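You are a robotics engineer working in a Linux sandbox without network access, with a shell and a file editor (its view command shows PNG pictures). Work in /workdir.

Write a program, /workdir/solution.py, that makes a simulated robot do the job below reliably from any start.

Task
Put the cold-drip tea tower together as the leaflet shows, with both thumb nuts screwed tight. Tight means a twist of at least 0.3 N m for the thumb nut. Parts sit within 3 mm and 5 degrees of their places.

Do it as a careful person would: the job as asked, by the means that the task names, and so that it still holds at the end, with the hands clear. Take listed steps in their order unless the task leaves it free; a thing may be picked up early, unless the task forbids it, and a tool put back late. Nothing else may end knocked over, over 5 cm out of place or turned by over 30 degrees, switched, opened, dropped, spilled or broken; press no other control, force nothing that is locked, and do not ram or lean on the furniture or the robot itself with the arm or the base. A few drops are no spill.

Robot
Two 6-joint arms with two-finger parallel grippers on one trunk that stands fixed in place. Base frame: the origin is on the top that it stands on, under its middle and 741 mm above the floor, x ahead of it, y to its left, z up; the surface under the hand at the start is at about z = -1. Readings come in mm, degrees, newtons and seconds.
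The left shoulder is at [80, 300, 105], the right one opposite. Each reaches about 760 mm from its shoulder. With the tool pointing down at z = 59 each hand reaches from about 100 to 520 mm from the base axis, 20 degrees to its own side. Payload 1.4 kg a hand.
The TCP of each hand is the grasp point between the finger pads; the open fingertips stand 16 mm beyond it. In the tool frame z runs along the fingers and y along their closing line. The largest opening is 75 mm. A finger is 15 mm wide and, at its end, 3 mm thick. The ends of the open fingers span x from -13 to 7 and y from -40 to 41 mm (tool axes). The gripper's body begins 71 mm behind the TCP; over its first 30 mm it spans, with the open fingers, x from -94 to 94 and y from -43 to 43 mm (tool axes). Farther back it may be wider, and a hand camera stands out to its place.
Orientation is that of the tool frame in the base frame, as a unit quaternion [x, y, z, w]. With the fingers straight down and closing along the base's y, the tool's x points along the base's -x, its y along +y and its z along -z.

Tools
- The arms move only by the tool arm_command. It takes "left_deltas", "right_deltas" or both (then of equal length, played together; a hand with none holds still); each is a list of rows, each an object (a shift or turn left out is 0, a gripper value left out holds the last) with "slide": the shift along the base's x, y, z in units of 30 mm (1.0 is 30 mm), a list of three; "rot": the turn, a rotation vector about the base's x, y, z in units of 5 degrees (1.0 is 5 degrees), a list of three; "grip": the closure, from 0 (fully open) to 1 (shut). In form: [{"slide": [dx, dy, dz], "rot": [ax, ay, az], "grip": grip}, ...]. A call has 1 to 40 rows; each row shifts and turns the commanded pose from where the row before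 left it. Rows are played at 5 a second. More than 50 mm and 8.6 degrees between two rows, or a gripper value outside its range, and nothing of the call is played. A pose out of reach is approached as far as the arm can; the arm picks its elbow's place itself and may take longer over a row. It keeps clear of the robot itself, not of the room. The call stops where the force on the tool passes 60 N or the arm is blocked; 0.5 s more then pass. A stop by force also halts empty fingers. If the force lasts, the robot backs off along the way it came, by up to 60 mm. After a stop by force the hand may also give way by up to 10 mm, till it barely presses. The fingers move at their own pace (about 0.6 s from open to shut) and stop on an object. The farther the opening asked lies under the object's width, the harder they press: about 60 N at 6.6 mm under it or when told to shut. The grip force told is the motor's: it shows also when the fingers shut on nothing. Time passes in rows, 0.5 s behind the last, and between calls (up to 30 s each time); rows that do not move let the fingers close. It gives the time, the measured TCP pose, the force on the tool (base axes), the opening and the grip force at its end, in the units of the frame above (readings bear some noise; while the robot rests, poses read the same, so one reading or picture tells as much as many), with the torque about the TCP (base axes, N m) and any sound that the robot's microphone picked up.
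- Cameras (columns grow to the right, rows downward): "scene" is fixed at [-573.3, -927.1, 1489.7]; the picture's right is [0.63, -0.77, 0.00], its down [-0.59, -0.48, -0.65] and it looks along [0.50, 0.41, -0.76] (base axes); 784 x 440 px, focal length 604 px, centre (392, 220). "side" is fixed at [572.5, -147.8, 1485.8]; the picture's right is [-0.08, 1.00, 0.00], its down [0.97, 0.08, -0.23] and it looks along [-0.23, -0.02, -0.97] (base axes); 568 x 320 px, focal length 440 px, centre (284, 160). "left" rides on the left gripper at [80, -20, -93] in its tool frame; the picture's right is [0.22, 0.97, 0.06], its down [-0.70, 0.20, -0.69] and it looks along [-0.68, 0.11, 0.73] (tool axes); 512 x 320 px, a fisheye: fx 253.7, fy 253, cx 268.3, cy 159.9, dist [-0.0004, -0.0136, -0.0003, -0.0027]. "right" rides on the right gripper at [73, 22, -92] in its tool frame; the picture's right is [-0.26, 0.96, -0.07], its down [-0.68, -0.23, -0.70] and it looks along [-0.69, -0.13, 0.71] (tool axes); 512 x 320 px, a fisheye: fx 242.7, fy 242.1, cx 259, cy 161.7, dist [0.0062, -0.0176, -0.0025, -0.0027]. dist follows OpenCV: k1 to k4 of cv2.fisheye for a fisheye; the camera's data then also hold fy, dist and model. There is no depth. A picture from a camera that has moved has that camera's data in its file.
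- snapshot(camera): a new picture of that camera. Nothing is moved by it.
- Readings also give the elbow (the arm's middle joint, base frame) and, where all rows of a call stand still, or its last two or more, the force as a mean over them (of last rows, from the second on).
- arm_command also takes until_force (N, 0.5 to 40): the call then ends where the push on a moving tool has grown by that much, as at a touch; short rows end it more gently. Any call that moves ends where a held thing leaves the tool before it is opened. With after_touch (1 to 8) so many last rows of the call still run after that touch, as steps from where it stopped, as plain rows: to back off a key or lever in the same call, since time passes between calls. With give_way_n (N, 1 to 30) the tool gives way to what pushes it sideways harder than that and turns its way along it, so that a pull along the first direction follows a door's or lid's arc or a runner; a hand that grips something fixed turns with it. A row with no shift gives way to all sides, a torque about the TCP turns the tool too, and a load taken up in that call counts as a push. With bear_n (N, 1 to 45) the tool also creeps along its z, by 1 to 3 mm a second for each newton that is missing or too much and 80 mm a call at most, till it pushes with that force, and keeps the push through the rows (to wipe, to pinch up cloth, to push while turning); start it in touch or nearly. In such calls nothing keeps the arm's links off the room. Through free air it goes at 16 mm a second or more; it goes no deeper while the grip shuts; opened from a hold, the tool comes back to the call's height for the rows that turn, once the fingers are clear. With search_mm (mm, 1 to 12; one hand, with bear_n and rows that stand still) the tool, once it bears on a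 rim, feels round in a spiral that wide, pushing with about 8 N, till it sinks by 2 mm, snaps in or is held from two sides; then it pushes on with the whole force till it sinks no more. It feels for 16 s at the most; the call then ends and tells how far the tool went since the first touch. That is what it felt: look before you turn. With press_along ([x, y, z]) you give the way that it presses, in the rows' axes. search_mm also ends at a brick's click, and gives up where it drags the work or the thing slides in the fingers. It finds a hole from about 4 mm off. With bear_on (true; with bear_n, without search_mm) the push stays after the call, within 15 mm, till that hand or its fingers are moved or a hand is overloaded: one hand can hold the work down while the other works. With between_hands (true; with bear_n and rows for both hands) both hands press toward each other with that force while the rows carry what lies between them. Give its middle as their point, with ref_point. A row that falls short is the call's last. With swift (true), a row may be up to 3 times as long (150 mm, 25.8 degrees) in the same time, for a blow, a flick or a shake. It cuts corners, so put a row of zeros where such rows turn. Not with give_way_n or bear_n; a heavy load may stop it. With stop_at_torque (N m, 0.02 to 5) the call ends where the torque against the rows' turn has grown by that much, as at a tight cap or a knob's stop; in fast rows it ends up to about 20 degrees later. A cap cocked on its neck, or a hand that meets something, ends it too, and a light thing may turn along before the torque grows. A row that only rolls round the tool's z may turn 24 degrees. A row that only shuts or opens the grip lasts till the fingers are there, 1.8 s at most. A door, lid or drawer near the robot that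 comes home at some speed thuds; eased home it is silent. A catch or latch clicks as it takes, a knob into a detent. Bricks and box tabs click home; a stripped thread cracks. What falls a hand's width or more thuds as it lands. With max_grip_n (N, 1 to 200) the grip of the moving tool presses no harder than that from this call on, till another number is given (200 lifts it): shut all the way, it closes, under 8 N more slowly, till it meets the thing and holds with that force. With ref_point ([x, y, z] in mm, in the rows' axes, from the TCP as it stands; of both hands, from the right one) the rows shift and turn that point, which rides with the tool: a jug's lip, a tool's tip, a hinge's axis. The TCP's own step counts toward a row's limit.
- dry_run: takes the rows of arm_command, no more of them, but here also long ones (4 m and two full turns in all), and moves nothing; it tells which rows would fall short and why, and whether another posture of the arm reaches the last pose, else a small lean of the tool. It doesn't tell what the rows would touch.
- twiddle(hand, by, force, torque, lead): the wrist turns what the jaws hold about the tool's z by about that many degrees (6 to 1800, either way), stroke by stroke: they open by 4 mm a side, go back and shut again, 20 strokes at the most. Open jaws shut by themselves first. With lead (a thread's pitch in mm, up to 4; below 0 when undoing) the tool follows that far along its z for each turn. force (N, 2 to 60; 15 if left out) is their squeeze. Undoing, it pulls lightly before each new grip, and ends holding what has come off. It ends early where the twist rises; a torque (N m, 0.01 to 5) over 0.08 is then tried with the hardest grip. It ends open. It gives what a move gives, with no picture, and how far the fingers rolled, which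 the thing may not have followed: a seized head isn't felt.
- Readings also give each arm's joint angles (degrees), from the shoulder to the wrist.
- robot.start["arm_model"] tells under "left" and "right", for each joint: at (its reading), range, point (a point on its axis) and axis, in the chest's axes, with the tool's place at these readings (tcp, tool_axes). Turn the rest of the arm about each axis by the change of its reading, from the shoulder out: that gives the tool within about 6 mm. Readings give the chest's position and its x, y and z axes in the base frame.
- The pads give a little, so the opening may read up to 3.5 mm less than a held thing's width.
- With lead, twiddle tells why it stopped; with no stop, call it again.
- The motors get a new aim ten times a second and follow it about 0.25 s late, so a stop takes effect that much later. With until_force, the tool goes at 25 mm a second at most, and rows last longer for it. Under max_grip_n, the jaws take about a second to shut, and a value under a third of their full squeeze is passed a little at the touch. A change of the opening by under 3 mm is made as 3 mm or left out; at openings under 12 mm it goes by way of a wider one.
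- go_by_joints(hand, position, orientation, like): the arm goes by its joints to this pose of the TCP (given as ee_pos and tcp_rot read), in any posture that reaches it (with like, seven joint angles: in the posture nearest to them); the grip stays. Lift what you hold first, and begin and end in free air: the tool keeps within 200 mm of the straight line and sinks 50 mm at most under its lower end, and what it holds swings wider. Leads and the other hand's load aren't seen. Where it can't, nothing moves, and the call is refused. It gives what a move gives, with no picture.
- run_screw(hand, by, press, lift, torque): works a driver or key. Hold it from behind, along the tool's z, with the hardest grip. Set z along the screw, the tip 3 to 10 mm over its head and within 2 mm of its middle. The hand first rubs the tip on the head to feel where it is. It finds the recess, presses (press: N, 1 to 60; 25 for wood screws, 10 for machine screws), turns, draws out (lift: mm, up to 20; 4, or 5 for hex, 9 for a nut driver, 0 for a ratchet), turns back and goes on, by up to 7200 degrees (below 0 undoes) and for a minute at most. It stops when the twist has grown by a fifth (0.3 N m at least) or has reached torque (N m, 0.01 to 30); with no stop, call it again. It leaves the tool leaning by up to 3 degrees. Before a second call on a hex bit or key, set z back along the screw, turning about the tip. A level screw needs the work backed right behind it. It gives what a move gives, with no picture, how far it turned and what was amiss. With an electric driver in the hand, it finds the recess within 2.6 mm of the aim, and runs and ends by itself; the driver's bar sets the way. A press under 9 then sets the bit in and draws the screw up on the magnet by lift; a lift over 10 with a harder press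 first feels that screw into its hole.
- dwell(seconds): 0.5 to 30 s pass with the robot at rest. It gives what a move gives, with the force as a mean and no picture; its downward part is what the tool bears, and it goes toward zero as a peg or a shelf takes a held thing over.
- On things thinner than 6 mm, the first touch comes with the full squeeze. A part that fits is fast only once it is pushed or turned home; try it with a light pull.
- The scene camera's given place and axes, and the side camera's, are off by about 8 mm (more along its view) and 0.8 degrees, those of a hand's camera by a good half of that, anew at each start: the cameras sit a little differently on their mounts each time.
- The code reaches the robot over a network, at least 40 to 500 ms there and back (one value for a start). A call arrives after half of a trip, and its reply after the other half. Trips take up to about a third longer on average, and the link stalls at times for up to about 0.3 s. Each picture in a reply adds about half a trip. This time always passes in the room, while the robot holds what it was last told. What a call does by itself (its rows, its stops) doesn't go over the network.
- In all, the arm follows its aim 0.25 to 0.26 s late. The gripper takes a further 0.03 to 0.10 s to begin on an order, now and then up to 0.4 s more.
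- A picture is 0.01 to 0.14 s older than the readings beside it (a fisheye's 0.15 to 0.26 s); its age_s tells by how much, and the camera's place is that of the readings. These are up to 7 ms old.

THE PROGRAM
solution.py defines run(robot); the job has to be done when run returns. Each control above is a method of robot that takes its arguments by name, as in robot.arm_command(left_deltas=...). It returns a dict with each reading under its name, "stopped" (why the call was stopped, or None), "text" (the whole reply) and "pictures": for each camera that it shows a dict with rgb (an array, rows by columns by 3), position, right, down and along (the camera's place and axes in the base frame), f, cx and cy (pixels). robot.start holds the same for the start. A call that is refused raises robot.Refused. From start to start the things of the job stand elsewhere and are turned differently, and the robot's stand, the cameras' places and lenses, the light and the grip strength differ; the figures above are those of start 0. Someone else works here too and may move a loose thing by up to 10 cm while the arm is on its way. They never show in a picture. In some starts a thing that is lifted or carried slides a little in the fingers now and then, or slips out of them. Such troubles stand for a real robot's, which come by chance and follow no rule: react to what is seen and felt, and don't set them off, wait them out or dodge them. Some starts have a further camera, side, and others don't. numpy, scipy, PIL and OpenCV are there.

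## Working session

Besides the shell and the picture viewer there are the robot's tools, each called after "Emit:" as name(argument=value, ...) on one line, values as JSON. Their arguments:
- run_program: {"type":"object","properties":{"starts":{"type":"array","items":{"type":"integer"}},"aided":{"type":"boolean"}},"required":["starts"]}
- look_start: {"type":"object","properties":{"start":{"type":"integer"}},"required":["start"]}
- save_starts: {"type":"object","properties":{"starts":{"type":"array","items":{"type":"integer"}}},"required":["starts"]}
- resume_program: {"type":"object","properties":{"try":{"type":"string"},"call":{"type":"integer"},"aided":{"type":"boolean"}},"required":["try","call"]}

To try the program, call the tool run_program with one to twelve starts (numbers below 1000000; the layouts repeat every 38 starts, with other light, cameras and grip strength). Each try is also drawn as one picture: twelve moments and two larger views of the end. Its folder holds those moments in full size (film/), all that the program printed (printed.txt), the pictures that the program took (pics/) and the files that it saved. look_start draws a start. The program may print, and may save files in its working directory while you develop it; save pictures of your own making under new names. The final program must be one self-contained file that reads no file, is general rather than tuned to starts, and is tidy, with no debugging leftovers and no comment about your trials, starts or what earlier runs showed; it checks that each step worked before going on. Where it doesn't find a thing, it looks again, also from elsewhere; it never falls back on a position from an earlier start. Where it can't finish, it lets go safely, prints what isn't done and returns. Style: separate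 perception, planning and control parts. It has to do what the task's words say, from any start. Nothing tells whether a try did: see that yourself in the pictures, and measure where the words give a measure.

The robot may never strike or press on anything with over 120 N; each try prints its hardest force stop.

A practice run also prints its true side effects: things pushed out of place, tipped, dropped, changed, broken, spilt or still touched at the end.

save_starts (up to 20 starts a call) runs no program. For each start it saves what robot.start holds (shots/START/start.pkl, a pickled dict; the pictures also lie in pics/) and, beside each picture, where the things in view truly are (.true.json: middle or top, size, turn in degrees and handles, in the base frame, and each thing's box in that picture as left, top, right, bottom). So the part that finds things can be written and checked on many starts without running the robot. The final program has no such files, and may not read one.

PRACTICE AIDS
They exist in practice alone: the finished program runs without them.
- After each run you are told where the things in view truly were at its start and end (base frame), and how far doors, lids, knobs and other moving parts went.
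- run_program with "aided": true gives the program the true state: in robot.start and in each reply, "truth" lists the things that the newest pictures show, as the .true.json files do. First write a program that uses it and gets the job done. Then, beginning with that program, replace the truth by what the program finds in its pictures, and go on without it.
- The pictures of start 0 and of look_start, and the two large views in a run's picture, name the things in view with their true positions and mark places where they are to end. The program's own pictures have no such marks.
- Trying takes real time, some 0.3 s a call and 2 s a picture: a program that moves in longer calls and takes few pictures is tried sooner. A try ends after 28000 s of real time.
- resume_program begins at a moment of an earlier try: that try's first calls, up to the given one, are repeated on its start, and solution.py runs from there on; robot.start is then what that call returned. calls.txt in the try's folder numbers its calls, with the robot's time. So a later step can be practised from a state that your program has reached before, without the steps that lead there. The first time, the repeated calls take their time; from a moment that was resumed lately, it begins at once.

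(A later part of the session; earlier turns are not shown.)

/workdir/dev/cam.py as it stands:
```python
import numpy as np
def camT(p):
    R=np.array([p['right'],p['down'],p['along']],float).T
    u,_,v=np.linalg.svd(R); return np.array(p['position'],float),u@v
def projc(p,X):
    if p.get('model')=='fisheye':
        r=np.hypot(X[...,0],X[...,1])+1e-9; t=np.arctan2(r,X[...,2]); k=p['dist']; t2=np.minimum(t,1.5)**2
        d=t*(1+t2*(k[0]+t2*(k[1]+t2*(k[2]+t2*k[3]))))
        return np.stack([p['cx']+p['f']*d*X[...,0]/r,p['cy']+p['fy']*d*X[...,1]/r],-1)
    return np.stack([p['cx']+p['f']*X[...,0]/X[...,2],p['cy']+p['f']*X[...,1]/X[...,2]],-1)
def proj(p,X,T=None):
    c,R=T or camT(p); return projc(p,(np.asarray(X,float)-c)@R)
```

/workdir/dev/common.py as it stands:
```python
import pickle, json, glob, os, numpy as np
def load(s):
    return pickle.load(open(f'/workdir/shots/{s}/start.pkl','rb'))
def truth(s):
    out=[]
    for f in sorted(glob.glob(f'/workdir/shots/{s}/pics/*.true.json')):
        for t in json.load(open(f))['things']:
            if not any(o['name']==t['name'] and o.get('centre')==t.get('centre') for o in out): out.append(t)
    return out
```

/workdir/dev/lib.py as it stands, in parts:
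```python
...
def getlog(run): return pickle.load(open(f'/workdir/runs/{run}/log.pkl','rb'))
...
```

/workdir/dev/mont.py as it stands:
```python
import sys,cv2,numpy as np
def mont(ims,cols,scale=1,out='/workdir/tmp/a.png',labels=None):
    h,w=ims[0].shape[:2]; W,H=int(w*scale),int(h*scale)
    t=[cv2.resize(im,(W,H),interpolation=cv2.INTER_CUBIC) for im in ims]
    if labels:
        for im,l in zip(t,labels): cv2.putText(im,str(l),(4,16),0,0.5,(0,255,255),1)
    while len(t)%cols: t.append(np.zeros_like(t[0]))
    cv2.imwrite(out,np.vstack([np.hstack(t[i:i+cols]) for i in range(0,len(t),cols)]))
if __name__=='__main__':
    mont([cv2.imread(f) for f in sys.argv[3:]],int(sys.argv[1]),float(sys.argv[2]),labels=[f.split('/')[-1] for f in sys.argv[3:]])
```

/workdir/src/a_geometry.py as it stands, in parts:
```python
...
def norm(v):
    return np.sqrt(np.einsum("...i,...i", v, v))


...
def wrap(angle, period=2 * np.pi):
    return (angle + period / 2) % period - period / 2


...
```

Emit:
run_program(starts=[3,7,11,12,13,14,16,18], aided=true)

```text
start 3: the program ran to its end; ended at 689 s after 393 calls; force stops 2, the hardest at 68 N; side effects: none; picture: runs/017_start3/film.png
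truly, at the start (base frame, mm): marble tower base middle [248.0, 181.0, 122.0], turned -177.0 degrees; glass carafe middle [449.0, 280.0, 44.0], turned 106.0 degrees; walnut shelf middle [291.0, 352.0, 4.0], turned 53.0 degrees; walnut shelf middle [481.0, 598.0, 4.0], turned -73.0 degrees; short glass beaker middle [518.0, 138.0, 32.0], turned 158.0 degrees; tall glass beaker middle [305.0, -15.0, 47.0], turned -74.0 degrees; leaf press middle [210.0, 2.0, 32.0], turned 156.0 degrees; walnut lid middle [115.0, -137.0, 14.0], turned 142.0 degrees; brass sleeve middle [310.0, 499.0, 51.0], turned 163.0 degrees; brass sleeve middle [345.0, 499.0, 51.0], turned 62.0 degrees; thumb nut middle [583.0, 276.0, 10.0], turned 175.0 degrees; thumb nut middle [386.0, 634.0, 10.0], turned -29.0 degrees; peg board middle [334.0, 497.0, 13.0], turned -73.0 degrees; leaflet middle [592.0, -188.0, 125.0], turned -86.0 degrees; kitchen printer middle [300.0, -685.0, 59.0], turned -90.0 degrees
truly, at the end (base frame, mm): marble tower base middle [298.0, -15.0, 122.0], turned 112.0 degrees; glass carafe middle [298.0, -17.0, 60.0], turned -8.0 degrees; walnut shelf middle [297.0, -15.0, 224.0], turned -68.0 degrees; walnut shelf middle [298.0, -16.0, 127.0], turned 112.0 degrees; short glass beaker middle [298.0, -15.0, 151.0], turned 150.0 degrees; tall glass beaker middle [716.0, 421.0, 28.0], turned -142.0 degrees; leaf press middle [299.0, -15.0, 171.0], turned 82.0 degrees; walnut lid middle [115.0, -137.0, 14.0], turned 142.0 degrees; brass sleeve middle [327.0, -88.0, 176.0], turned 36.0 degrees; brass sleeve middle [268.0, 56.0, 176.0], turned -84.0 degrees; thumb nut middle [268.0, 57.0, 251.0], turned 90.0 degrees; thumb nut middle [327.0, -87.0, 251.0], turned -150.0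 degrees

start 7: the program ran to its end; ended at 600 s after 257 calls; force stops 0; side effects: none; picture: runs/017_start7/film.png
truly, at the start (base frame, mm): marble tower base middle [287.0, -106.0, 104.0], turned 22.0 degrees; glass carafe middle [383.0, -620.0, 33.0], turned -73.0 degrees; walnut shelf middle [155.0, 104.0, -4.0], turned -106.0 degrees; walnut shelf middle [338.0, 87.0, -4.0], turned -82.0 degrees; short glass beaker middle [469.0, -222.0, 22.0], turned 125.0 degrees; tall glass beaker middle [231.0, -321.0, 35.0], turned -9.0 degrees; leaf press middle [371.0, -370.0, 22.0], turned -53.0 degrees; walnut lid middle [459.0, -495.0, 5.0], turned -115.0 degrees; brass sleeve middle [215.0, 291.0, 39.0], turned 163.0 degrees; brass sleeve middle [298.0, 270.0, 39.0], turned -128.0 degrees; thumb nut middle [479.0, -142.0, 2.0], turned -169.0 degrees; thumb nut middle [531.0, -167.0, 2.0], turned 32.0 degrees; peg board middle [256.0, 283.0, 4.0], turned -104.0 degrees; tea leaf carton middle [627.0, 276.0, 58.0], turned -95.0 degrees; leaflet middle [626.0, -419.0, 125.0], turned -86.0 degrees; ribbon carton middle [640.0, 657.0, 43.0], turned -89.0 degrees
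truly, at the end (base frame, mm): marble tower base middle [287.0, -115.0, 104.0], turned 20.0 degrees; glass carafe middle [286.0, -114.0, 48.0], turned 58.0 degrees; walnut shelf middle [286.0, -115.0, 109.0], turned -159.0 degrees; walnut shelf middle [303.0, 18.0, -4.0], turned -175.0 degrees; short glass beaker middle [287.0, -115.0, 131.0], turned -144.0 degrees; tall glass beaker middle [231.0, -321.0, 35.0], turned -9.0 degrees; leaf press middle [288.0, -115.0, 150.0], turned -54.0 degrees; walnut lid middle [459.0, -495.0, 5.0], turned -115.0 degrees; brass sleeve middle [355.0, -77.0, 154.0], turned 136.0 degrees; brass sleeve middle [219.0, -141.0, 154.0], turned 94.0 degrees; thumb nut middle [479.0, -142.0, 2.0], turned -169.0 degrees; thumb nut middle [531.0, -167.0, 2.0], turned 32.0 degrees; peg board middle [256.0, 283.0, 4.0], turned -104.0 degrees
Traceback (most recent call last):
  File "solution.py", line 1730, in run
    try: main(spy)
         ~~~~^^^^^
  File "solution.py", line 1739, in main
    refresh(rig); plan,part=job.choose(step); say(step.name,plan.hand,'tilt %.0f cost %.1f'%(-np.arcsin(plan.grasp[2,0])/DEG,plan.cost))
    ~~~~~~~^^^^^
  File "solution.py", line 1726, in refresh
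    p=max([p for p in ps if p.carrier==TABLE],key=lambda p:min(norm(rig.frame(p)[:2,3]-u['centre'][:2]) for u in T if u['name']==t['name'])); say('moved',p.kind,d)
ValueError: max() iterable argument is empty

start 11: the program ran to its end; ended at 401 s after 202 calls; force stops 0; side effects: drip base is still touched; drip sleeve0 is still touched; picture: runs/017_start11/film.png
truly, at the start (base frame, mm): marble tower base middle [316.0, 198.0, 109.0], turned -96.0 degrees; glass carafe middle [387.0, -60.0, 39.0], turned -125.0 degrees; walnut shelf middle [315.0, 403.0, 4.0], turned 0.0 degrees; walnut shelf middle [433.0, 592.0, 4.0], turned -54.0 degrees; short glass beaker middle [177.0, 78.0, 29.0], turned 54.0 degrees; tall glass beaker middle [419.0, 160.0, 42.0], turned 86.0 degrees; leaf press middle [294.0, -234.0, 29.0], turned 98.0 degrees; walnut lid middle [315.0, 43.0, 13.0], turned -152.0 degrees; brass sleeve middle [234.0, 568.0, 46.0], turned -79.0 degrees; brass sleeve middle [267.0, 569.0, 46.0], turned 77.0 degrees; thumb nut middle [472.0, 109.0, 9.0], turned -97.0 degrees; thumb nut middle [465.0, 362.0, 9.0], turned -46.0 degrees; leaflet middle [609.0, -187.0, 141.0], turned -98.0 degrees; peg board middle [246.0, 569.0, 11.0], turned -116.0 degrees; tea leaf carton middle [674.0, 533.0, 63.0], turned -88.0 degrees
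truly, at the end (base frame, mm): marble tower base middle [346.0, 186.0, 109.0], turned -108.0 degrees; glass carafe middle [345.0, 186.0, 54.0], turned -130.0 degrees; walnut shelf middle [347.0, 186.0, 114.0], turned -108.0 degrees; walnut shelf middle [433.0, 592.0, 4.0], turned -54.0 degrees; short glass beaker middle [348.0, 187.0, 135.0], turned 47.0 degrees; tall glass beaker middle [424.0, 158.0, 42.0], turned 88.0 degrees; leaf press middle [348.0, 187.0, 153.0], turned 163.0 degrees; walnut lid middle [315.0, 43.0, 13.0], turned -152.0 degrees; brass sleeve middle [367.0, 265.0, 222.0], turned -108.0 degrees; brass sleeve middle [267.0, 569.0, 46.0], turned 77.0 degrees; thumb nut middle [472.0, 109.0, 9.0], turned -97.0 degrees; thumb nut middle [465.0, 362.0, 9.0], turned -46.0 degrees; peg board middle [246.0, 569.0, 11.0], turned -116.0 degrees; tea leaf carton middle [674.0, 533.0, 63.0], turned -88.0 degrees
eturn r
                   ~~~~~^^^^^^^^^^
  File "solution.py", line 1411, in send
    self.reply = self.robot.arm_command(**{self.hand + "_deltas": rows}, **options)
                 ~~~~~~~~~~~~~~~~~~~~~~^^^^^^^^^^^^^^^^^^^^^^^^^^^^^^^^^^^^^^^^^^^^
  File "solution.py", line 1655, in f
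    o=getattr(s.r,name)(**k); c=dict(o); c['pictures']={}
           ~~~~~~~~~~~~^^
Refused: row 1 steps farther than a row can; nothing moved

start 12: the program ran to its end; ended at 386 s after 174 calls; force stops 0; side effects: none; picture: runs/017_start12/film.png
truly, at the start (base frame, mm): marble tower base middle [325.0, 87.0, 106.0], turned -128.0 degrees; glass carafe middle [549.0, -15.0, 35.0], turned -109.0 degrees; walnut shelf middle [280.0, 361.0, -2.0], turned -125.0 degrees; walnut shelf middle [636.0, 197.0, -2.0], turned 58.0 degrees; short glass beaker middle [468.0, -246.0, 24.0], turned -92.0 degrees; tall glass beaker middle [297.0, -252.0, 37.0], turned -169.0 degrees; leaf press middle [376.0, -129.0, 24.0], turned -36.0 degrees; walnut lid middle [196.0, -133.0, 7.0], turned -119.0 degrees; brass sleeve middle [234.0, 529.0, 41.0], turned 168.0 degrees; brass sleeve middle [270.0, 537.0, 41.0], turned -153.0 degrees; thumb nut middle [515.0, 505.0, 4.0], turned -136.0 degrees; thumb nut middle [463.0, 245.0, 4.0], turned -30.0 degrees; leaflet middle [637.0, -288.0, 125.0], turned -93.0 degrees; peg board middle [247.0, 539.0, 6.0], turned -72.0 degrees; tea leaf carton middle [659.0, 522.0, 55.0], turned -91.0 degrees
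truly, at the end (base frame, mm): marble tower base middle [325.0, 87.0, 106.0], turned -127.0 degrees; glass carafe middle [325.0, 87.0, 53.0], turned -135.0 degrees; walnut shelf middle [325.0, 87.0, 111.0], turned 52.0 degrees; walnut shelf middle [636.0, 197.0, -2.0], turned 58.0 degrees; short glass beaker middle [326.0, 87.0, 133.0], turned 45.0 degrees; tall glass beaker middle [297.0, -252.0, 37.0], turned -169.0 degrees; leaf press middle [326.0, 86.0, 152.0], turned -82.0 degrees; walnut lid middle [196.0, -133.0, 7.0], turned -119.0 degrees; brass sleeve middle [234.0, 529.0, 41.0], turned 168.0 degrees; brass sleeve middle [270.0, 537.0, 41.0], turned -153.0 degrees; thumb nut middle [515.0, 505.0, 4.0], turned -136.0 degrees; thumb nut middle [463.0, 245.0, 4.0], turned -30.0 degrees; peg board middle [247.0, 539.0, 6.0], turned -72.0 degrees
Traceback (most recent call last):
  File "solution.py", line 1730, in run
    try: main(spy)
         ~~~~^^^^^
  File "solution.py", line 1742, in main
    job.place(part,plan,step)
    ~~~~~~~~~^^^^^^^^^^^^^^^^
  File "solution.py", line 1595, in place
    rig.reach(hand, tool_at(drop + HOVER))
    ~~~~~~~~~^^^^^^^^^^^^^^^^^^^^^^^^^^^^^
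  File "solution.py", line 1514, in reach
    raise Trouble(f"a pose is out of the {hand} arm's reach")
<run_path>.Trouble: a pose is out of the left arm's reach

start 13: the program ran to its end; ended at 806 s after 432 calls; force stops 0; side effects: none; picture: runs/017_start13/film.png
truly, at the start (base frame, mm): marble tower base middle [258.0, 41.0, 121.0], turned 172.0 degrees; glass carafe middle [508.0, -138.0, 44.0], turned 125.0 degrees; walnut shelf middle [296.0, 190.0, 5.0], turned -174.0 degrees; walnut shelf middle [529.0, 247.0, 5.0], turned -92.0 degrees; short glass beaker middle [260.0, -296.0, 33.0], turned 6.0 degrees; tall glass beaker middle [350.0, -205.0, 47.0], turned -111.0 degrees; leaf press middle [201.0, -208.0, 33.0], turned -9.0 degrees; walnut lid middle [432.0, -321.0, 15.0], turned -170.0 degrees; brass sleeve middle [268.0, 377.0, 51.0], turned -48.0 degrees; brass sleeve middle [322.0, 385.0, 51.0], turned -154.0 degrees; thumb nut middle [480.0, 77.0, 11.0], turned -113.0 degrees; thumb nut middle [520.0, -2.0, 11.0], turned 65.0 degrees; peg board middle [296.0, 376.0, 13.0], turned -113.0 degrees; leaflet middle [639.0, -441.0, 126.0], turned -82.0 degrees; tea leaf carton middle [678.0, 366.0, 60.0], turned -84.0 degrees
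truly, at the end (base frame, mm): marble tower base middle [258.0, 41.0, 121.0], turned 172.0 degrees; glass carafe middle [258.0, 41.0, 60.0], turned -143.0 degrees; walnut shelf middle [258.0, 41.0, 126.0], turned 172.0 degrees; walnut shelf middle [258.0, 41.0, 222.0], turned 172.0 degrees; short glass beaker middle [258.0, 42.0, 149.0], turned 29.0 degrees; tall glass beaker middle [258.0, 41.0, 260.0], turned -88.0 degrees; leaf press middle [258.0, 41.0, 170.0], turned 21.0 degrees; walnut lid middle [259.0, 41.0, 316.0], turned -121.0 degrees; brass sleeve middle [334.0, 30.0, 174.0], turned -159.0 degrees; brass sleeve middle [182.0, 53.0, 174.0], turned 82.0 degrees; thumb nut middle [334.0, 30.0, 246.0], turned -91.0 degrees; thumb nut middle [182.0, 52.0, 246.0], turned 90.0 degrees

start 14: the program ran to its end; ended at 742 s after 379 calls; force stops 0; side effects: none; picture: runs/017_start14/film.png
truly, at the start (base frame, mm): marble tower base middle [357.0, 173.0, 111.0], turned -157.0 degrees; glass carafe middle [290.0, -92.0, 37.0], turned 144.0 degrees; walnut shelf middle [203.0, 479.0, 0.0], turned -15.0 degrees; walnut shelf middle [407.0, 492.0, 0.0], turned -102.0 degrees; short glass beaker middle [210.0, 306.0, 26.0], turned -145.0 degrees; tall glass beaker middle [360.0, 47.0, 40.0], turned -7.0 degrees; leaf press middle [37.0, 96.0, 26.0], turned 101.0 degrees; walnut lid middle [368.0, -199.0, 9.0], turned -9.0 degrees; brass sleeve middle [111.0, 631.0, 44.0], turned 84.0 degrees; brass sleeve middle [169.0, 658.0, 44.0], turned -160.0 degrees; thumb nut middle [353.0, 299.0, 5.0], turned 79.0 degrees; thumb nut middle [334.0, 340.0, 5.0], turned -88.0 degrees; leaflet middle [621.0, -104.0, 135.0], turned -88.0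 degrees; kitchen printer middle [328.0, -628.0, 55.0], turned -86.0 degrees; tea leaf carton middle [591.0, 691.0, 58.0], turned -87.0 degrees
truly, at the end (base frame, mm): marble tower base middle [357.0, 173.0, 111.0], turned -157.0 degrees; glass carafe middle [357.0, 174.0, 53.0], turned 136.0 degrees; walnut shelf middle [357.0, 173.0, 116.0], turned 23.0 degrees; walnut shelf middle [357.0, 173.0, 209.0], turned -157.0 degrees; short glass beaker middle [357.0, 173.0, 139.0], turned 166.0 degrees; tall glass beaker middle [357.0, 173.0, 246.0], turned -52.0 degrees; leaf press middle [358.0, 173.0, 159.0], turned -171.0 degrees; walnut lid middle [358.0, 174.0, 301.0], turned 31.0 degrees; brass sleeve middle [425.0, 202.0, 163.0], turned -30.0 degrees; brass sleeve middle [289.0, 144.0, 163.0], turned 97.0 degrees; thumb nut middle [289.0, 144.0, 233.0], turned 82.0 degrees; thumb nut middle [426.0, 202.0, 233.0], turned -76.0 degrees

start 16: the program ran to its end; ended at 474 s after 230 calls; force stops 0; side effects: none; picture: runs/017_start16/film.png
truly, at the start (base frame, mm): marble tower base middle [192.0, -54.0, 105.0], turned -165.0 degrees; glass carafe middle [441.0, -152.0, 35.0], turned -48.0 degrees; walnut shelf middle [233.0, 157.0, -1.0], turned -87.0 degrees; walnut shelf middle [379.0, 179.0, -1.0], turned -54.0 degrees; short glass beaker middle [346.0, -211.0, 25.0], turned 108.0 degrees; tall glass beaker middle [232.0, -266.0, 38.0], turned 177.0 degrees; leaf press middle [472.0, -339.0, 25.0], turned -97.0 degrees; walnut lid middle [398.0, -428.0, 8.0], turned 108.0 degrees; brass sleeve middle [325.0, 308.0, 41.0], turned -6.0 degrees; brass sleeve middle [391.0, 315.0, 41.0], turned -113.0 degrees; thumb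 nut middle [478.0, 313.0, 4.0], turned 121.0 degrees; thumb nut middle [389.0, 2.0, 4.0], turned 20.0 degrees; peg board middle [364.0, 326.0, 7.0], turned -88.0 degrees; leaflet middle [625.0, -407.0, 125.0], turned -83.0 degrees; tea leaf carton middle [639.0, 367.0, 63.0], turned -82.0 degrees
truly, at the end (base frame, mm): marble tower base middle [205.0, -87.0, 105.0], turned -177.0 degrees; glass carafe middle [205.0, -87.0, 50.0], turned -34.0 degrees; walnut shelf middle [233.0, 157.0, -1.0], turned -87.0 degrees; walnut shelf middle [205.0, -88.0, 109.0], turned -177.0 degrees; short glass beaker middle [205.0, -89.0, 131.0], turned -161.0 degrees; tall glass beaker middle [232.0, -266.0, 38.0], turned 177.0 degrees; leaf press middle [205.0, -90.0, 150.0], turned -18.0 degrees; walnut lid middle [398.0, -428.0, 8.0], turned 108.0 degrees; brass sleeve middle [292.0, 24.0, 1.0], turned -130.0 degrees; brass sleeve middle [391.0, 315.0, 41.0], turned -113.0 degrees; thumb nut middle [478.0, 313.0, 4.0], turned 121.0 degrees; thumb nut middle [389.0, 2.0, 4.0], turned 20.0 degrees; peg board middle [364.0, 326.0, 7.0], turned -88.0 degrees
Traceback (most recent call last):
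  File "solution.py", line 1730, in run
    try: main(spy)
         ~~~~^^^^^
  File "solution.py", line 1739, in main
    refresh(rig); plan,part=job.choose(step); say(step.name,plan.hand,'tilt %.0f cost %.1f'%(-np.arcsin(plan.grasp[2,0])/DEG,plan.cost))
    ~~~~~~~^^^^^
  File "solution.py", line 1726, in refresh
    p=max([p for p in ps if p.carrier==TABLE],key=lambda p:min(norm(rig.frame(p)[:2,3]-u['centre'][:2]) for u in T if u['name']==t['name'])); say('moved',p.kind,d)
ValueError: max() iterable argument is empty

start 18: the program ran to its end; ended at 333 s after 113 calls; force stops 0; side effects: the hand isn't clear of drip base; picture: runs/017_start18/film.png
truly, at the start (base frame, mm): marble tower base middle [218.0, 132.0, 104.0], turned 148.0 degrees; glass carafe middle [288.0, -113.0, 34.0], turned 128.0 degrees; walnut shelf middle [238.0, 347.0, -2.0], turned -84.0 degrees; walnut shelf middle [411.0, 346.0, -2.0], turned 0.0 degrees; short glass beaker middle [479.0, 114.0, 23.0], turned 9.0 degrees; tall glass beaker middle [416.0, 56.0, 36.0], turned 152.0 degrees; leaf press middle [442.0, -268.0, 23.0], turned -125.0 degrees; walnut lid middle [209.0, -277.0, 7.0], turned -173.0 degrees; brass sleeve middle [355.0, 512.0, 40.0], turned -22.0 degrees; brass sleeve middle [418.0, 479.0, 40.0], turned 55.0 degrees; thumb nut middle [322.0, 566.0, 3.0], turned -166.0 degrees; thumb nut middle [434.0, 197.0, 3.0], turned 109.0 degrees; peg board middle [398.0, 504.0, 6.0], turned -112.0 degrees; leaflet middle [666.0, -194.0, 119.0], turned -93.0 degrees; tea leaf carton middle [582.0, 604.0, 53.0], turned -77.0 degrees; kitchen printer middle [393.0, -736.0, 54.0], turned -83.0 degrees
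truly, at the end (base frame, mm): marble tower base middle [244.0, 115.0, 104.0], turned 149.0 degrees; glass carafe middle [243.0, 115.0, 49.0], turned 150.0 degrees; walnut shelf middle [239.0, 347.0, -2.0], turned -84.0 degrees; walnut shelf middle [209.0, 273.0, 5.0], turned -56.0 degrees; short glass beaker middle [479.0, 114.0, 23.0], turned 9.0 degrees; tall glass beaker middle [416.0, 56.0, 36.0], turned 152.0 degrees; leaf press middle [442.0, -268.0, 23.0], turned -125.0 degrees; walnut lid middle [209.0, -277.0, 7.0], turned -173.0 degrees; brass sleeve middle [355.0, 512.0, 40.0], turned -22.0 degrees; brass sleeve middle [418.0, 479.0, 40.0], turned 55.0 degrees; thumb nut middle [322.0, 566.0, 3.0], turned -166.0 degrees; thumb nut middle [434.0, 197.0, 3.0], turned 109.0 degrees
Traceback (most recent call last):
  File "solution.py", line 1730, in run
    try: main(spy)
         ~~~~^^^^^
  File "solution.py", line 1739, in main
    refresh(rig); plan,part=job.choose(step); say(step.name,plan.hand,'tilt %.0f cost %.1f'%(-np.arcsin(plan.grasp[2,0])/DEG,plan.cost))
    ~~~~~~~^^^^^
  File "solution.py", line 1726, in refresh
    p=max([p for p in ps if p.carrier==TABLE],key=lambda p:min(norm(rig.frame(p)[:2,3]-u['centre'][:2]) for u in T if u['name']==t['name'])); say('moved',p.kind,d)
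ValueError: max() iterable argument is empty
```

```bash
cd /workdir/runs; for s in 18 7; do echo "== $s"; grep -v "^  survey\|CHECKPOINT" 017_start$s/notes.txt | sed -n '21,200p' | cut -c1-175 | grep -v "^  File\|^    \|^Trace" | sed 's/in base//; s/  */ /g' | head -75; done
```

```text
== 18
scale 0.9348166831145431 0.9341155234657039 level -7.433887708350315 -7.551485067279288
carafe right tilt 30 cost 1.3
 look 58 r t228 gap56.1 [0.2 1.2 2.8] | carafe 76%/206 [-202.8 182.6 -0.0] lean 0.0 err[-0.0 -0.3 -0.3] | base 79% err[ 0.2 0.1 -0.2]
 look 60 r t232 gap56.1 [-1.2 -1.5 -0.5] | carafe 78%/225 [-203.2 182.3 -0.0] lean 0.0 err[ 0.4 -0.3 -0.3] | base 72% err[ 0.3 0.1 -0.2]
 look 62 r t235 gap56.1 [-0.5 0.3 2.5] | base 76% err[ 0.3 0.1 -0.2]
 look 66 r t242 gap38.2 [ 0.0 0.5 -3.1] | carafe 78%/204 [-204.9 184.7 37.8] lean 0.4 err[0.5 0.3 0.1] | base 76% err[ 0.3 0.2 -0.2]
 look 68 r t251 gap38.2 [-1.3 0.3 2.0] | carafe 44%/204 [ 0.8 3.6 32.2] lean 0.6 err[ 1.0 1.2 -0.2] tilt1 | base 84% err[ 0.3 0.2 -0.2]
 look 74 r t258 gap38.2 [-0.8 -0.9 -2.3] | carafe 44%/207 [ 0.5 -0.8 25.7] lean 0.1 err[ 0.3 1.2 -0.3] | base 83% err[ 0.2 0.2 -0.2]
 look 77 r t262 gap38.2 [ 2.1 3.3 -1.7] | carafe 43%/207 [-0.4 0.6 24.2] lean 0.5 err[ 0.3 1.0 -0.6] | base 83% err[ 0.2 0.2 -0.1]
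 look 79 r t265 gap38.2 [2.4 6.2 1.6] | carafe 51%/153 [-0.1 0.2 15.9] lean 0.0 err[ 1.2 1.1 -0.4] | base 81% err[ 0.2 0.2 -0.1]
 look 82 r t270 gap50.2 [2.2 5.5 1.1] | carafe 61%/158 [ 0.1 0.1 15.9] lean 0.4 err[ 0.8 1.5 -0.3] | base 86% err[ 0.1 0.3 -0.1]
lower shelf left tilt 25 cost 2.0
 look 86 l t284 gap33.0 [-4.0 0.6 -2.0] | shelf 81%/733 [ -53.0 -302.7 -0.1] lean 0.0 err[-0.2 -0.5 0.3]
 look 88 l t287 gap33.0 [-0.6 1.5 1.9] | shelf 83%/768 [ -53.0 -302.6 -0.1] lean 0.0 err[-0.2 -0.6 0.3]
 look 90 l t290 gap33.0 [ 0.4 -0.3 2.3] 
 look 93 l t295 gap19.3 [-0.6 -0.1 -3.3] | shelf 87%/695 [ -53.1 -301.2 36.8] lean 0.4 err[ 0.2 0.3 -0.0]
 look 95 l t304 gap19.3 [ 0.8 -0.2 0.0] | shelf 83%/696 [ -1.5 -0.8 246.5] lean 0.2 err[-1.3 0.1 0.9] | base 18% err[-25.9 17.3 0.1]
 look 100 l t310 gap19.3 [ 0.6 -0.9 -2.4] | shelf 84%/696 [ 0.1 -0.4 241.1] lean 0.2 err[-0.7 0.7 0.9] | base 13% err[-25.8 17.3 0.1]
 look 102 l t312 gap19.3 [ 0.3 0.9 -4.0] | shelf 82%/697 [ 0.3 0.3 241.3] lean 0.2 err[-1.2 0.2 1.1] | base 15% err[-25.8 17.3 0.1]
 look 104 l t316 gap19.5 [-0.2 -2.1 10.6] | shelf 18%/695 [ 0.8 -0.3 231.8] lean 0.7 err[-0.4 -0.1 -0.8] tilt8 | base 12% err[-25.8 17.3 0.1]
 !! 105 arm_command stopped in row 11 (left hand): the held thing left the tool; the commanded pose is now the measured one ['stopped in row 11 (left hand): the held thing le
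 look 106 l t320 gap0.0 [-0.1 -0.9 0.1] | shelf 7%/595 [ -0.6 -0.7 187.0] lean 0.4 err[ 9.9 -140.5 168.3] tilt168 | base 11% err[-25.8 17.3 0.1]
 look 108 l t324 gap0.0 [ 0.4 -3.7 4.7] | shelf 3%/636 [ -3.3 0.6 146.4] lean 0.6 err[ 11.5 -142.8 130.3] tilt168 | base 13% err[-25.8 17.3 0.1]
 !! 109 arm_command stopped in row 4 (left hand): the force on the tool changed by as much as was asked; the commanded pose now lies on the row's line, as far along as the to
 look 110 l t328 gap0.0 [-3.0 2.9 6.8] | shelf 6%/656 [ -7.8 1.6 148.1] lean 3.0 err[ 14.4 -145.7 131.9] tilt168 | base 11% err[-25.9 17.3 0.1]
 look 113 l t332 gap27.9 [-2.0 3.2 -3.9] | shelf 16%/558 [ 0.0 0.0 118.0] lean 0.0 err[ 9.1 -140.7 103.8] tilt168 | base 14% err[-25.9 17.3 0.1]
ValueError: max() iterable argument is empty

real 241.7208652496338
== 7
scale 0.9550402661936817 0.9548736462093863 level -9.536888843623267 -9.466770594026913
carafe right tilt 55 cost 1.3
 look 58 r t216 gap57.0 [0.9 0.2 2.3] | carafe 48%/185 [-102.6 -537.4 0.0] lean 0.0 err[ 1.1 0.3 -0.5]
 look 60 r t220 gap57.0 [-4.0 2.3 -1.1] | carafe 62%/210 [-102.6 -536.6 0.0] lean 0.0 err[ 0.9 0.9 -0.5]
 look 62 r t223 gap57.0 [-3.1 3.6 0.1] 
 look 65 r t228 gap38.7 [ 0.1 -0.8 -3.7] | carafe 54%/203 [-102.4 -535.8 33.7] lean 0.7 err[ 0.3 -0.4 -0.3] tilt1
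 look 67 r t237 gap38.7 [ 2.4 -0.5 0.3] | carafe 51%/202 [-0.5 -1.8 30.7] lean 1.1 err[ 0.2 -1.2 -0.1] tilt2 | base 80% err[ 0.2 -0.3 0.2]
 look 71 r t242 gap38.7 [-2.7 -0.1 -0.6] | carafe 52%/201 [ 0.3 0.3 24.6] lean 0.1 err[ 0.4 -0.9 0.1] tilt1 | base 79% err[ 0.2 -0.3 0.2]
 look 73 r t245 gap38.7 [-0.7 -0.3 2.3] | carafe 59%/148 [-0.9 0.5 16.2] lean 0.1 err[ 0.3 -1.2 0.0] tilt1 | base 82% err[ 0.2 -0.3 0.2]
 look 76 r t250 gap50.9 [-3.7 1.9 0.0] | carafe 57%/149 [-0.6 0.1 16.3] lean 1.1 err[ 0.8 -1.2 0.1] | base 83% err[ 0.4 -0.3 0.2]
lower shelf right tilt 25 cost 2.1
 look 79 r t261 gap32.8 [ 1.4 -0.1 1.8] | shelf 86%/691 [-48.3 255.1 -0.1] lean 0.0 err[ 0.2 -0.5 0.2]
 look 81 r t264 gap32.8 [-0.2 -0.4 2.0] | shelf 82%/738 [-48.4 254.9 -0.1] lean 0.0 err[ 0.1 -0.7 0.2]
 look 83 r t267 gap32.8 [ 0.3 -1.0 2.3] 
 look 87 r t273 gap20.2 [-0.7 -0.7 -2.9] | shelf 79%/701 [-49.0 253.7 34.9] lean 0.5 err[-1.0 -0.9 0.6]
 look 89 r t282 gap20.0 [-3.1 -1.8 -4.8] | shelf 90%/703 [ 0.1 -0.4 248.9] lean 0.1 err[-0.3 -0.7 0.0] | base 91% err[ 0.4 -0.3 0.2]
 look 95 r t289 gap20.0 [-3.1 -2.8 -6.0] | shelf 88%/702 [ -0.1 0.7 240.6] lean 0.1 err[-0.9 -0.8 0.1] | base 90% err[ 0.5 -0.3 0.2]
 look 98 r t292 gap20.0 [-2.4 -0.8 -5.1] | shelf 89%/699 [ -0.6 0.0 240.9] lean 0.3 err[-0.1 -0.5 0.3] | base 88% err[ 0.5 -0.3 0.2]
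 look 100 r t296 gap20.0 [3.0 3.0 2.7] | shelf 88%/701 [ -1.0 -0.9 230.1] lean 0.3 err[-0.1 -0.5 0.0] | base 90% err[ 0.5 -0.3 0.2]
 look 102 r t300 gap20.0 [3.2 0.7 1.5] | shelf 87%/630 [ 0.1 -0.6 188.3] lean 0.1 err[-0.3 -0.8 0.1] | base 79% err[ 0.4 -0.3 0.2]
 look 104 r t304 gap20.0 [2.7 1.8 1.8] | shelf 86%/626 [ -1.0 0.2 146.4] lean 0.3 err[-0.6 -0.5 0.0] | base 75% err[ 0.4 -0.3 0.2]
 look 106 r t308 gap20.0 [-0.4 0.4 2.1] | shelf 87%/628 [ -1.2 0.0 118.4] lean 0.1 err[-0.7 -0.7 0.3] | base 83% err[ 0.4 -0.3 0.2]
 look 109 r t312 gap29.0 [-2.8 -1.1 -2.7] | shelf 84%/626 [ -0.6 0.2 117.7] lean 0.1 err[-0.3 -0.2 -0.3] | base 79% err[ 0.3 -0.2 0.2]
short beaker right tilt 50 cost 1.3
 look 112 r t320 gap68.0 [2.0 0.7 1.0] | short beaker 77%/464 [ 132.7 -183.2 -0.0] lean 0.0 err[ 0.6 -0.1 0.0] | base 99% err[ 0.3 -0.2 0.2]
 look 114 r t323 gap68.0 [-4.2 0.3 -1.4] | short beaker 68%/522 [ 132.8 -183.1 -0.0] lean 0.0 err[ 0.7 -0.0 0.0] | base 99% err[ 0.3 -0.2 0.2]
 look 116 r t326 gap68.0 [-5.2 -0.1 0.2] 
 look 120 r t333 gap47.0 [ 0.1 1.7 -4.0] | short beaker 73%/523 [ 130.0 -184.1 34.6] lean 1.4 err[ 0.3 -0.9 0.1] tilt1
 look 122 r t340 gap47.0 [-1.5 0.6 -0.1] | short beaker 66%/526 [ 0.6 -3.3 142.0] lean 0.1 err[ 0.0 -0.0 -0.3] | base 74% err[ 0.3 -0.3 0.2]
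 look 128 r t347 gap46.9 [ 0.5 -0.1 -3.2] | short beaker 64%/525 [ 0.5 -1.0 133.0] lean 0.2 err[ 0.2 -0.2 0.1] | base 76% err[ 0.3 -0.4 0.2]
 look 130 r t350 gap46.9 [-0.4 -0.3 -3.1] | short beaker 65%/526 [ -0.3 -0.3 133.3] lean 0.2 err[0.2 0.2 0.4] | base 74% err[ 0.3 -0.4 0.2]
 look 132 r t353 gap46.9 [ 1.3 -1.0 1.1] | short beaker 62%/452 [ 0.2 0.2 123.4] lean 0.1 err[-0.5 -0.0 -0.1] | base 77% err[ 0.3 -0.4 0.2]
 look 134 r t356 gap46.9 [ 2.2 -0.8 4.0] | short beaker 68%/317 [ 0.4 2.1 114.3] lean 0.5 err[-0.0 0.3 0.2] | base 79% err[ 0.4 -0.4 0.2]
 look 137 r t361 gap61.9 [-3.0 1.2 -2.8] | short beaker 70%/298 [ -0.1 0.4 114.7] lean 0.3 err[ 0.3 -1.2 0.6] | base 79% err[ 0.5 -0.4 0.2]
leaf press right tilt 30 cost 1.0
 look 140 r t369 gap33.0 [ 1.7 -0.7 -0.5] | press 80%/339 [ -19.4 -289.1 -0.0] lean 0.0 err[0.6 0.0 0.0] | base 83% err[ 0.3 -0.3 0.2]
 look 142 r t372 gap33.0 [ 0.5 -1.0 2.2] | press 80%/388 [ -19.2 -289.1 -0.1] lean 0.0 err[ 0.7 0.1 -0.0] | base 82% err[ 0.3 -0.3 0.2]
 look 144 r t375 gap33.0 [ 1.6 -1.7 1.9] | base 90% err[ 0.3 -0.3 0.2]
 look 147 r t380 gap11.8 [ 1.1 0.6 -2.9] | press 73%/370 [ -19.4 -288.4 35.9] lean 0.3 err[ 0.3 -0.5 -0.6] | base 86% err[ 0.2 -0.3 0.2]
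 look 149 r t387 gap11.8 [ 0.2 -0.2 0.3] | press 72%/372 [ 0.6 -0.6 191.9] lean 0.1 err[ 0.1 -0.7 -0.7] | base 78% err[ 0.3 -0.4 0.2]
 look 152 r t391 gap11.8 [2.7 3.9 4.2] | press 73%/337 [ -0.3 -0.1 183.9] lean 0.0 err[ 0.1 -0.7 -0.3] | base 73% err[ 0.3 -0.5 0.2]
 look 154 r t394 gap11.8 [1.8 2.3 2.1] | press 71%/297 [ -0.3 -0.1 172.6] lean 0.2 err[ 0.0 -0.6 -0.1] | base 62% err[ 0.3 -0.5 0.2]
 look 156 r t398 gap11.8 [1.9 2.5 4.9] | press 67%/208 [ 1.1 0.1 134.0] lean 0.6 err[-0.0 -0.2 0.1] tilt1 | base 72% err[ 0.3 -0.5 0.2]
 look 159 r t404 gap27.8 [ 0.6 -0.1 -2.6] | press 75%/187 [ 0.6 0.2 134.3] lean 0.3 err[-0.1 -1.0 0.3] | base 76% err[ 0.4 -0.5 0.2]
first sleeve left tilt 45 cost 1.4
 look 163 l t416 gap37.0 [ 2.8 -0.9 2.0] | sleeve 74%/279 [155.3 362.4 9.8] lean 0.0 err[ 0.6 -0.3 0.3]
 look 165 l t419 gap37.0 [ 1.4 -3.7 1.4] | sleeve 82%/269 [155.3 362.5 9.8] lean 0.0 err[ 0.5 -0.2 0.4]
 look 167 l t422 gap37.0 [-0.8 -0.1 2.2] 
 look 170 l t427 gap16.2 [ 0.2 -0.3 -3.0] | sleeve 80%/167 [155.0 364.4 45.5] lean 0.7 err[ 0.1 -0.7 0.5] tilt1
 look 172 l t435 gap16.2 [-0.2 -0.9 -0.9] | sleeve 88%/167 [-74.6 1.7 246.4] lean 0.5 err[-0.4 -0.1 0.1] tilt1 | base 66% err[ 0.4 -0.3 0.4]
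 look 178 l t442 gap16.2 [ 2.6 -4.8 3.7] | sleeve 86%/167 [-74.5 -0.6 241.3] lean 0.5 err[ 0.2 -0.5 0.3] | base 63% err[ 0.4 -0.2 0.4]
 look 184 l t449 gap16.2 [ 1.4 -1.2 0.2] | sleeve 88%/167 [-73.4 0.5 240.5] lean 0.1 err[-0.1 -0.4 0.5] | base 66% err[ 0.3 -0.2 0.4]
 look 188 l t453 gap16.2 [-1.4 2.7 -2.9] | sleeve 87%/167 [-75.2 0.4 242.0] lean 0.1 err[-0.7 -0.1 -0.1] | base 63% err[ 0.3 -0.2 0.4]
 look 190 l t456 gap16.2 [ 2.7 -5.6 3.9] | sleeve 85%/167 [-75.9 0.4 228.2] lean 0.2 err[-0.2 -0.5 -0.2] tilt1 | base 62% err[ 0.3 -0.2 0.5]
 look 192 l t460 gap16.3 [ 1.9 -7.1 2.9] | sleeve 89%/167 [-75.2 -2.7 189.4] lean 0.7 err[ 0.5 1.5 -0.3] | base 74% err[0.4 2.8 0.4]
 look 194 l t465 gap16.2 [ 2.7 -5.8 0.7] | sleeve 90%/167 [-75.1 -1.6 146.3] lean 0.6 err[ 0.2 2.2 -0.5] | base 69% err[0.5 2.7 0.3]
 look 196 l t468 gap16.2 [ 1.2 -2.3 1.9] | sleeve 84%/167 [-75.0 -1.6 132.0] lean 0.4 err[ 0.5 2.0 -0.2] | base 81% err[0.6 2.7 0.3]
 look 199 l t473 gap31.2 [ 0.7 -2.3 2.6] | sleeve 86%/253 [-75.0 -0.0 129.5] lean 0.2 err[ 0.4 1.8 -0.5] | base 81% err[0.6 2.1 0.3]
second sleeve right tilt 50 cost 1.5
 look 203 r t489 gap37.0 [-1.4 -4.2 -0.3] | sleeve 61%/261 [ 87.8 414.9 10.0] lean 0.0 err[0.1 0.4 0.3]
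 look 205 r t492 gap37.0 [-1.0 -6.6 -1.1] | sleeve 66%/265 [ 87.7 415.1 10.0] lean 0.0 err[-0.1 0.5 0.3]
 look 207 r t496 gap37.0 [-1.9 -8.2 -1.1] 
 look 211 r t502 gap15.4 [ 1.1 -0.1 -3.7] | sleeve 58%/163 [ 83.3 409.6 40.6] lean 2.4 err[-0.6 0.6 0.5] tilt1
 look 213 r t509 gap15.4 [3.0 1.8 2.6] | sleeve 84%/163 [ 75.0 -2.9 248.2] lean 0.3 err[-0.0 -0.1 0.8] tilt1 | base 80% err[0.6 2.1 0.3]
 look 218 r t515 gap15.4 [ 1.3 -1.5 1.1] | sleeve 82%/163 [ 75.2 0.2 240.7] lean 0.2 err[-0.3 0.6 0.7] tilt1 | base 81% err[0.6 2.1 0.3]
 look 220 r t518 gap15.4 [-1.9 0.1 1.8] | sleeve 87%/157 [ 80.8 2.4 237.8] lean 2.1 err[-0.1 -0.5 -0.2] tilt3 | base 83% err[0.6 2.1 0.3]
 look 222 r t522 gap15.4 [6.2 4.0 2.4] | sleeve 66%/151 [ 80.1 2.6 189.3] lean 1.6 err[ 0.6 -1.4 0.5] tilt2 | base 9% err[0.6 6.1 0.3]
 look 224 r t526 gap15.4 [4.1 2.6 2.3] | sleeve 54%/163 [ 77.6 1.6 147.5] lean 0.8 err[ 0.2 -1.7 -0.4] tilt1 | base 13% err[0.6 8.1 0.3]
 look 226 r t529 gap15.4 [-2.5 0.3 -3.8] | sleeve 39%/163 [ 77.4 0.5 130.9] lean 0.6 err[ 0.4 -1.5 -0.2] tilt1 | base 40% err[0.6 8.2 0.3]
 look 229 r t534 gap31.4 [ 0.3 1.3 -3.0] | sleeve 68%/244 [ 75.0 -0.4 129.6] lean 0.3 err[-1.1 -4.3 -0.5] | base 21% err[0.6 8.1 0.3]
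upper shelf right tilt 30 cost 2.1
 look 234 r t559 gap31.4 [-1.0 -1.3 -3.2] | shelf 95%/767 [125.9 168.1 -0.2] lean 0.0 err[0.1 0.1 0.2] | base 5% err[0.6 8.1 0.3]
 look 236 r t563 gap31.4 [-2.6 -5.3 -0.3] | shelf 93%/770 [125.7 168.3 -0.2] lean 0.0 err[-0.1 0.3 0.2] | base 1% err[0.6 8.1 0.3]
 look 238 r t566 gap31.4 [-3.0 -2.8 0.3] 
 look 242 r t572 gap20.3 [-1.4 -1.1 -3.9] | shelf 88%/682 [124.0 169.1 34.6] lean 0.4 err[ 0.1 -0.7 0.5]
```

```bash
cd /workdir/dev; cat > mv.py <<'E'
from lib import *
# jumps of things that are not in a hand
for run in sys.argv[1:]:
    L=getlog(run); last={}; print('==',run)
    for i,(name,k,o) in enumerate(L):
        for t in o.get('truth',[]):
            if t['name'] in('marble tower base','peg board'):
                c=np.r_[t['centre'],t['yaw']]; p=last.get(t['name'])
                if p is not None and norm((c-p[1])[:3])+abs(wrap((c-p[1])[3],360))>2.5: print(' ',t['name'][:6],p[0],'->',i,c-p[1],[ (kk[0],len(v)) for kk,v in k.items() if 'deltas' in kk])
                last[t['name']]=i,c
E
python mv.py 017_start{3,7,11,12,13,14,16,18}; grep -h moved ../runs/017*/notes.txt | cut -c1-100
```

```text
== 017_start3
  marble 344 -> 345 [ 35. -44.   0. 344.] [('l', 30)]
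  marble 347 -> 348 [  29. -102.    0.  -34.] [('l', 12)]
  marble 349 -> 350 [-13. -56.   0. -22.] [('l', 12)]
  marble 350 -> 351 [-1.  6.  0.  0.] [('l', 26)]
== 017_start7
  marble 190 -> 191 [ 0. -3.  0.  1.] [('l', 10)]
  marble 220 -> 221 [ 0. -4.  0. -2.] [('r', 12)]
== 017_start11
  marble 100 -> 101 [ 3. -6.  0.  0.] [('l', 7)]
  marble 197 -> 198 [ 7. -2.  0. -3.] [('l', 12)]
  marble 199 -> 200 [20. -4.  0. -9.] [('l', 13)]
== 017_start12
== 017_start13
== 017_start14
== 017_start16
  marble 194 -> 195 [ 0. -2.  0. -1.] [('l', 25)]
  marble 196 -> 197 [-2. -4.  0. -1.] [('l', 4)]
  marble 223 -> 224 [  6. -11.   0.  -5.] [('l', 10)]
  marble 225 -> 226 [  7. -13.   0.  -3.] [('l', 8)]
== 017_start18
  marble 82 -> 83 [ 26. -17.   0.   1.] [('r', 26)]
Refused: row 1 steps farther than a row can; nothing moved
    p=max([p for p in ps if p.carrier==TABLE],key=lambda p:min(norm(rig.frame(p)[:2,3]-u['centre'][:
    p=max([p for p in ps if p.carrier==TABLE],key=lambda p:min(norm(rig.frame(p)[:2,3]-u['centre'][:
moved nut [np.float64(372.9509998454468), np.float64(60.53608652610059)]
    p=max([p for p in ps if p.carrier==TABLE],key=lambda p:min(norm(rig.frame(p)[:2,3]-u['centre'][:
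```

```bash
cd /workdir/runs; cat > ../dev/n.sh <<'E'
#!/bin/bash
# n.sh RUN FROM TO
awk -v a=$2 -v b=$3 '/^  look|^  !!/{n=$2} n>=a && n<=b' /workdir/runs/$1/notes.txt | grep -v "^  survey\|CHECKPOINT\|^  File\|^    \|^Trace" | sed 's/in base//; s/  */ /g' | cut -c1-${4:-170}
E
chmod +x ../dev/n.sh; ../dev/n.sh 017_start3 325 352; echo; ../dev/n.sh 017_start11 92 104;  ../dev/n.sh 017_start11 180 202; echo; ../dev/n.sh 017_start16 186 230; cd ../dev; python mont.py 2 0.75 ../runs/017_start18/ov/0079.jpg ../runs/017_start18/ov/0082.jpg
```

```text
 look 329 r t593 gap59.0 [3.6 6.0 2.8] | tall beaker 70%/531 [ 0.8 0.9 226.3] lean 0.0 err[-0.3 0.8 1.6]
 look 335 r t597 gap59.0 [-0.3 -1.5 -5.2] | tall beaker 68%/531 [ 0.4 -0.3 227.0] lean 0.1 err[-0.9 0.0 1.4] tilt1
 look 337 r t600 gap59.0 [3.2 5.6 3.7] | tall beaker 69%/522 [ 0.7 0.4 214.6] lean 0.3 err[-0.2 1.0 1.5] tilt1 | base 19% err[ 0.4 -0.2 0.4]
 look 339 r t602 gap59.0 [2.0 5.4 4.4] | tall beaker 72%/464 [ -0.4 -0.8 208.7] lean 0.5 err[-0.2 0.1 1.4] | base 29% err[ 0.4 -0.3 0.4]
 look 342 r t606 gap74.1 [2.1 5.5 6.2] | tall beaker 78%/407 [ -0.4 -0.2 208.9] lean 0.1 err[-0.1 0.7 1.5] | base 12% err[ 0.5 -0.4 0.4]
lid left tilt 50 cost 2.1
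 !! 345 arm_command stopped in row 21 (left hand): the force on the tool passed its limit at 68 N (the readings are from after the stop); the commanded pose is now the me
the left arm was stopped on its way: stopped in row 21 (left hand): the force on the tool passed its limit at 68 N (the readings are from after the stop); the commanded p
lid left tilt 50 cost 2.1
 !! 348 arm_command stopped in row 8 (left hand): the force on the tool passed its limit at 60 N (the readings are from after the stop); the commanded pose is now the mea
the left arm was stopped on its way: stopped in row 8 (left hand): the force on the tool passed its limit at 60 N (the readings are from after the stop); the commanded po
lid left tilt 50 cost 2.1
 !! 350 arm_command stopped in row 9 (left hand): the arm was blocked (hand on something outside); the commanded pose is now the measured one ['stops so far: 3, the harde
the left arm was stopped on its way: stopped in row 9 (left hand): the arm was blocked (hand on something outside); the commanded pose is now the measured one
 !! 351 arm_command None ['heard: thud', 'stops so far: 3, the hardest at 68 N']
 look 352 l t631 gap37.0 [ 2.0 -0.8 2.7] 

 look 92 l t237 gap19.5 [2.9 0.5 3.5] | shelf 92%/707 [ 0.9 -0.2 241.1] lean 0.2 err[ 0.7 0.6 -0.5] | base 88% err[-0.1 0.4 -0.6]
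 look 94 l t239 gap19.5 [ 1.9 -0.7 2.5] | shelf 92%/707 [ 0.4 -0.3 240.4] lean 0.2 err[ 0.6 0.1 -0.1] tilt1 | base 89% err[-0.1 0.4 -0.6]
 look 96 l t242 gap19.5 [ 2.4 -1.3 2.6] | shelf 91%/707 [ -0.2 -0.5 229.8] lean 0.3 err[0.5 0.6 0.0] tilt1 | base 87% err[-0.1 0.4 -0.6]
 look 98 l t245 gap19.5 [3.8 0.2 2.5] | shelf 93%/673 [ -0.6 -0.7 185.5] lean 0.1 err[ 0.2 0.0 -0.2] | base 81% err[-0.1 0.4 -0.7]
 look 100 l t249 gap19.5 [ 2.6 -1.8 2.4] | shelf 92%/669 [ -0.6 -0.7 142.9] lean 0.1 err[0.3 0.1 0.1] tilt1 | base 67% err[-0.1 0.5 -0.7]
 look 102 l t252 gap19.5 [-1.1 2.8 7.9] | shelf 85%/672 [ 6.7 4.7 121.1] lean 2.3 err[ 0.5 0.0 -0.2] tilt2 | base 24% err[-3.1 6.5 -0.7]
 look 180 l t376 gap15.0 [0.8 0.1 0.5] | sleeve 85%/169 [-74.7 -4.6 246.3] lean 0.6 err[-0.8 0.2 -0.2] | base 45% err[ 0.4 6.7 -0.6]
 look 186 l t382 gap15.0 [ 0.8 0.8 -1.3] | sleeve 86%/169 [-74.1 -1.0 241.6] lean 0.3 err[-0.1 -0.6 -0.6] tilt1 | base 45% err[ 0.4 6.7 -0.6]
 look 192 l t387 gap15.0 [1.0 0.6 2.0] | sleeve 85%/170 [-74.1 -1.8 239.3] lean 0.2 err[-0.7 -0.2 -0.7] tilt1 | base 44% err[ 0.4 6.8 -0.6]
 look 195 l t390 gap15.0 [ 1.5 -1.9 1.4] | sleeve 84%/170 [-74.5 -0.1 241.7] lean 0.2 err[-0.2 -0.0 -0.5] tilt1 | base 46% err[ 0.3 6.8 -0.6]
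 look 197 l t392 gap15.0 [-0.5 -0.7 6.8] | sleeve 88%/161 [-74.4 8.2 238.0] lean 2.8 err[-0.2 0.3 -1.0] tilt3 | base 37% err[ 0.4 6.8 -0.6]
 look 199 l t396 gap15.0 [-1.3 -1.1 9.2] | sleeve 55%/155 [-78.6 12.4 198.5] lean 3.9 err[ 0.3 -0.4 -2.8] tilt5 | base 7% err[-6.5 8.9 -0.6]
 look 201 l t400 gap15.0 [-2.0 3.4 19.3] | sleeve 56%/140 [-73.1 50.3 188.8] lean 13.0 err[ -2.9 -1.4 -11.6] tilt15 | base 27% err[-26.5 12.9 -0.6]
Refused: row 1 steps farther than a row can; nothing moved

real 397.4295790195465

 look 187 l t422 gap37.0 [0.3 1.6 2.6] | base 86% err[-0.2 -0.2 0.2]
 look 194 l t429 gap14.9 [-0.3 0.6 -3.4] | sleeve 47%/170 [-234.1 -339.9 46.2] lean 1.0 err[-0.3 0.0 28.6] tilt1 | base 88% err[-0.2 -0.1 0.3]
 look 196 l t436 gap14.8 [2.3 0.3 1.7] | sleeve 38%/170 [-80.8 -8.2 242.7] lean 1.9 err[-0.6 -0.8 31.2] tilt2 | base 48% err[-0.2 1.6 0.3]
 look 202 l t442 gap14.8 [-1.0 1.9 -3.0] | sleeve 39%/170 [-73.2 -3.5 239.1] lean 0.9 err[ 0.3 -1.1 31.8] tilt1 | base 32% err[0.8 5.6 0.3]
 look 208 l t447 gap14.8 [ 2.3 -3.0 2.1] | sleeve 45%/167 [-74.0 -2.9 239.3] lean 0.8 err[-0.2 -0.4 32.0] tilt1 | base 23% err[0.8 6.6 0.3]
 look 214 l t452 gap14.8 [ 2.9 -2.4 2.7] | sleeve 44%/170 [-74.1 -1.2 240.4] lean 0.3 err[ 0.4 0.4 31.0] | base 22% err[0.8 7.6 0.3]
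 look 219 l t457 gap14.8 [-2.4 5.4 -6.2] | sleeve 46%/170 [-74.8 -0.0 241.2] lean 0.4 err[ 0.4 -0.5 31.7] | base 18% err[0.8 7.6 0.3]
 look 221 l t459 gap14.8 [ 1.8 -2.2 1.8] | sleeve 45%/170 [-73.4 -1.4 227.9] lean 0.7 err[-0.1 0.3 31.4] tilt1 | base 29% err[0.8 7.7 0.3]
 look 223 l t463 gap14.8 [ 3.6 -2.6 2.3] | sleeve 40%/170 [-73.0 -4.7 183.8] lean 1.0 err[-0.0 -0.2 31.1] tilt1 | base 57% err[1.0 7.4 0.3]
 look 225 l t466 gap14.8 [-1.2 1.9 8.2] | sleeve 47%/155 [-78.6 14.0 160.6] lean 3.7 err[-0.1 3.0 29.4] tilt4 | base 26% err[-5.0 18.4 0.3]
 look 227 l t469 gap14.8 [-1.6 1.2 14.9] | sleeve 57%/137 [-80.2 29.6 157.1] lean 7.7 err[-3.1 5.7 25.9] tilt9 | base 18% err[-12.0 31.4 0.3]
 !! 228 arm_command None ['heard: thud']
 look 230 l t474 gap30.8 [ 1.6 -3.7 2.3] | sleeve 43%/299 [-76.6 -0.2 132.3] lean 0.1 err[-29.7 -60.7 155.0] tilt90 | base 16% err[-11.8 31.5 0.3]
ValueError: max() iterable argument is empty

real 431.86676001548767
```

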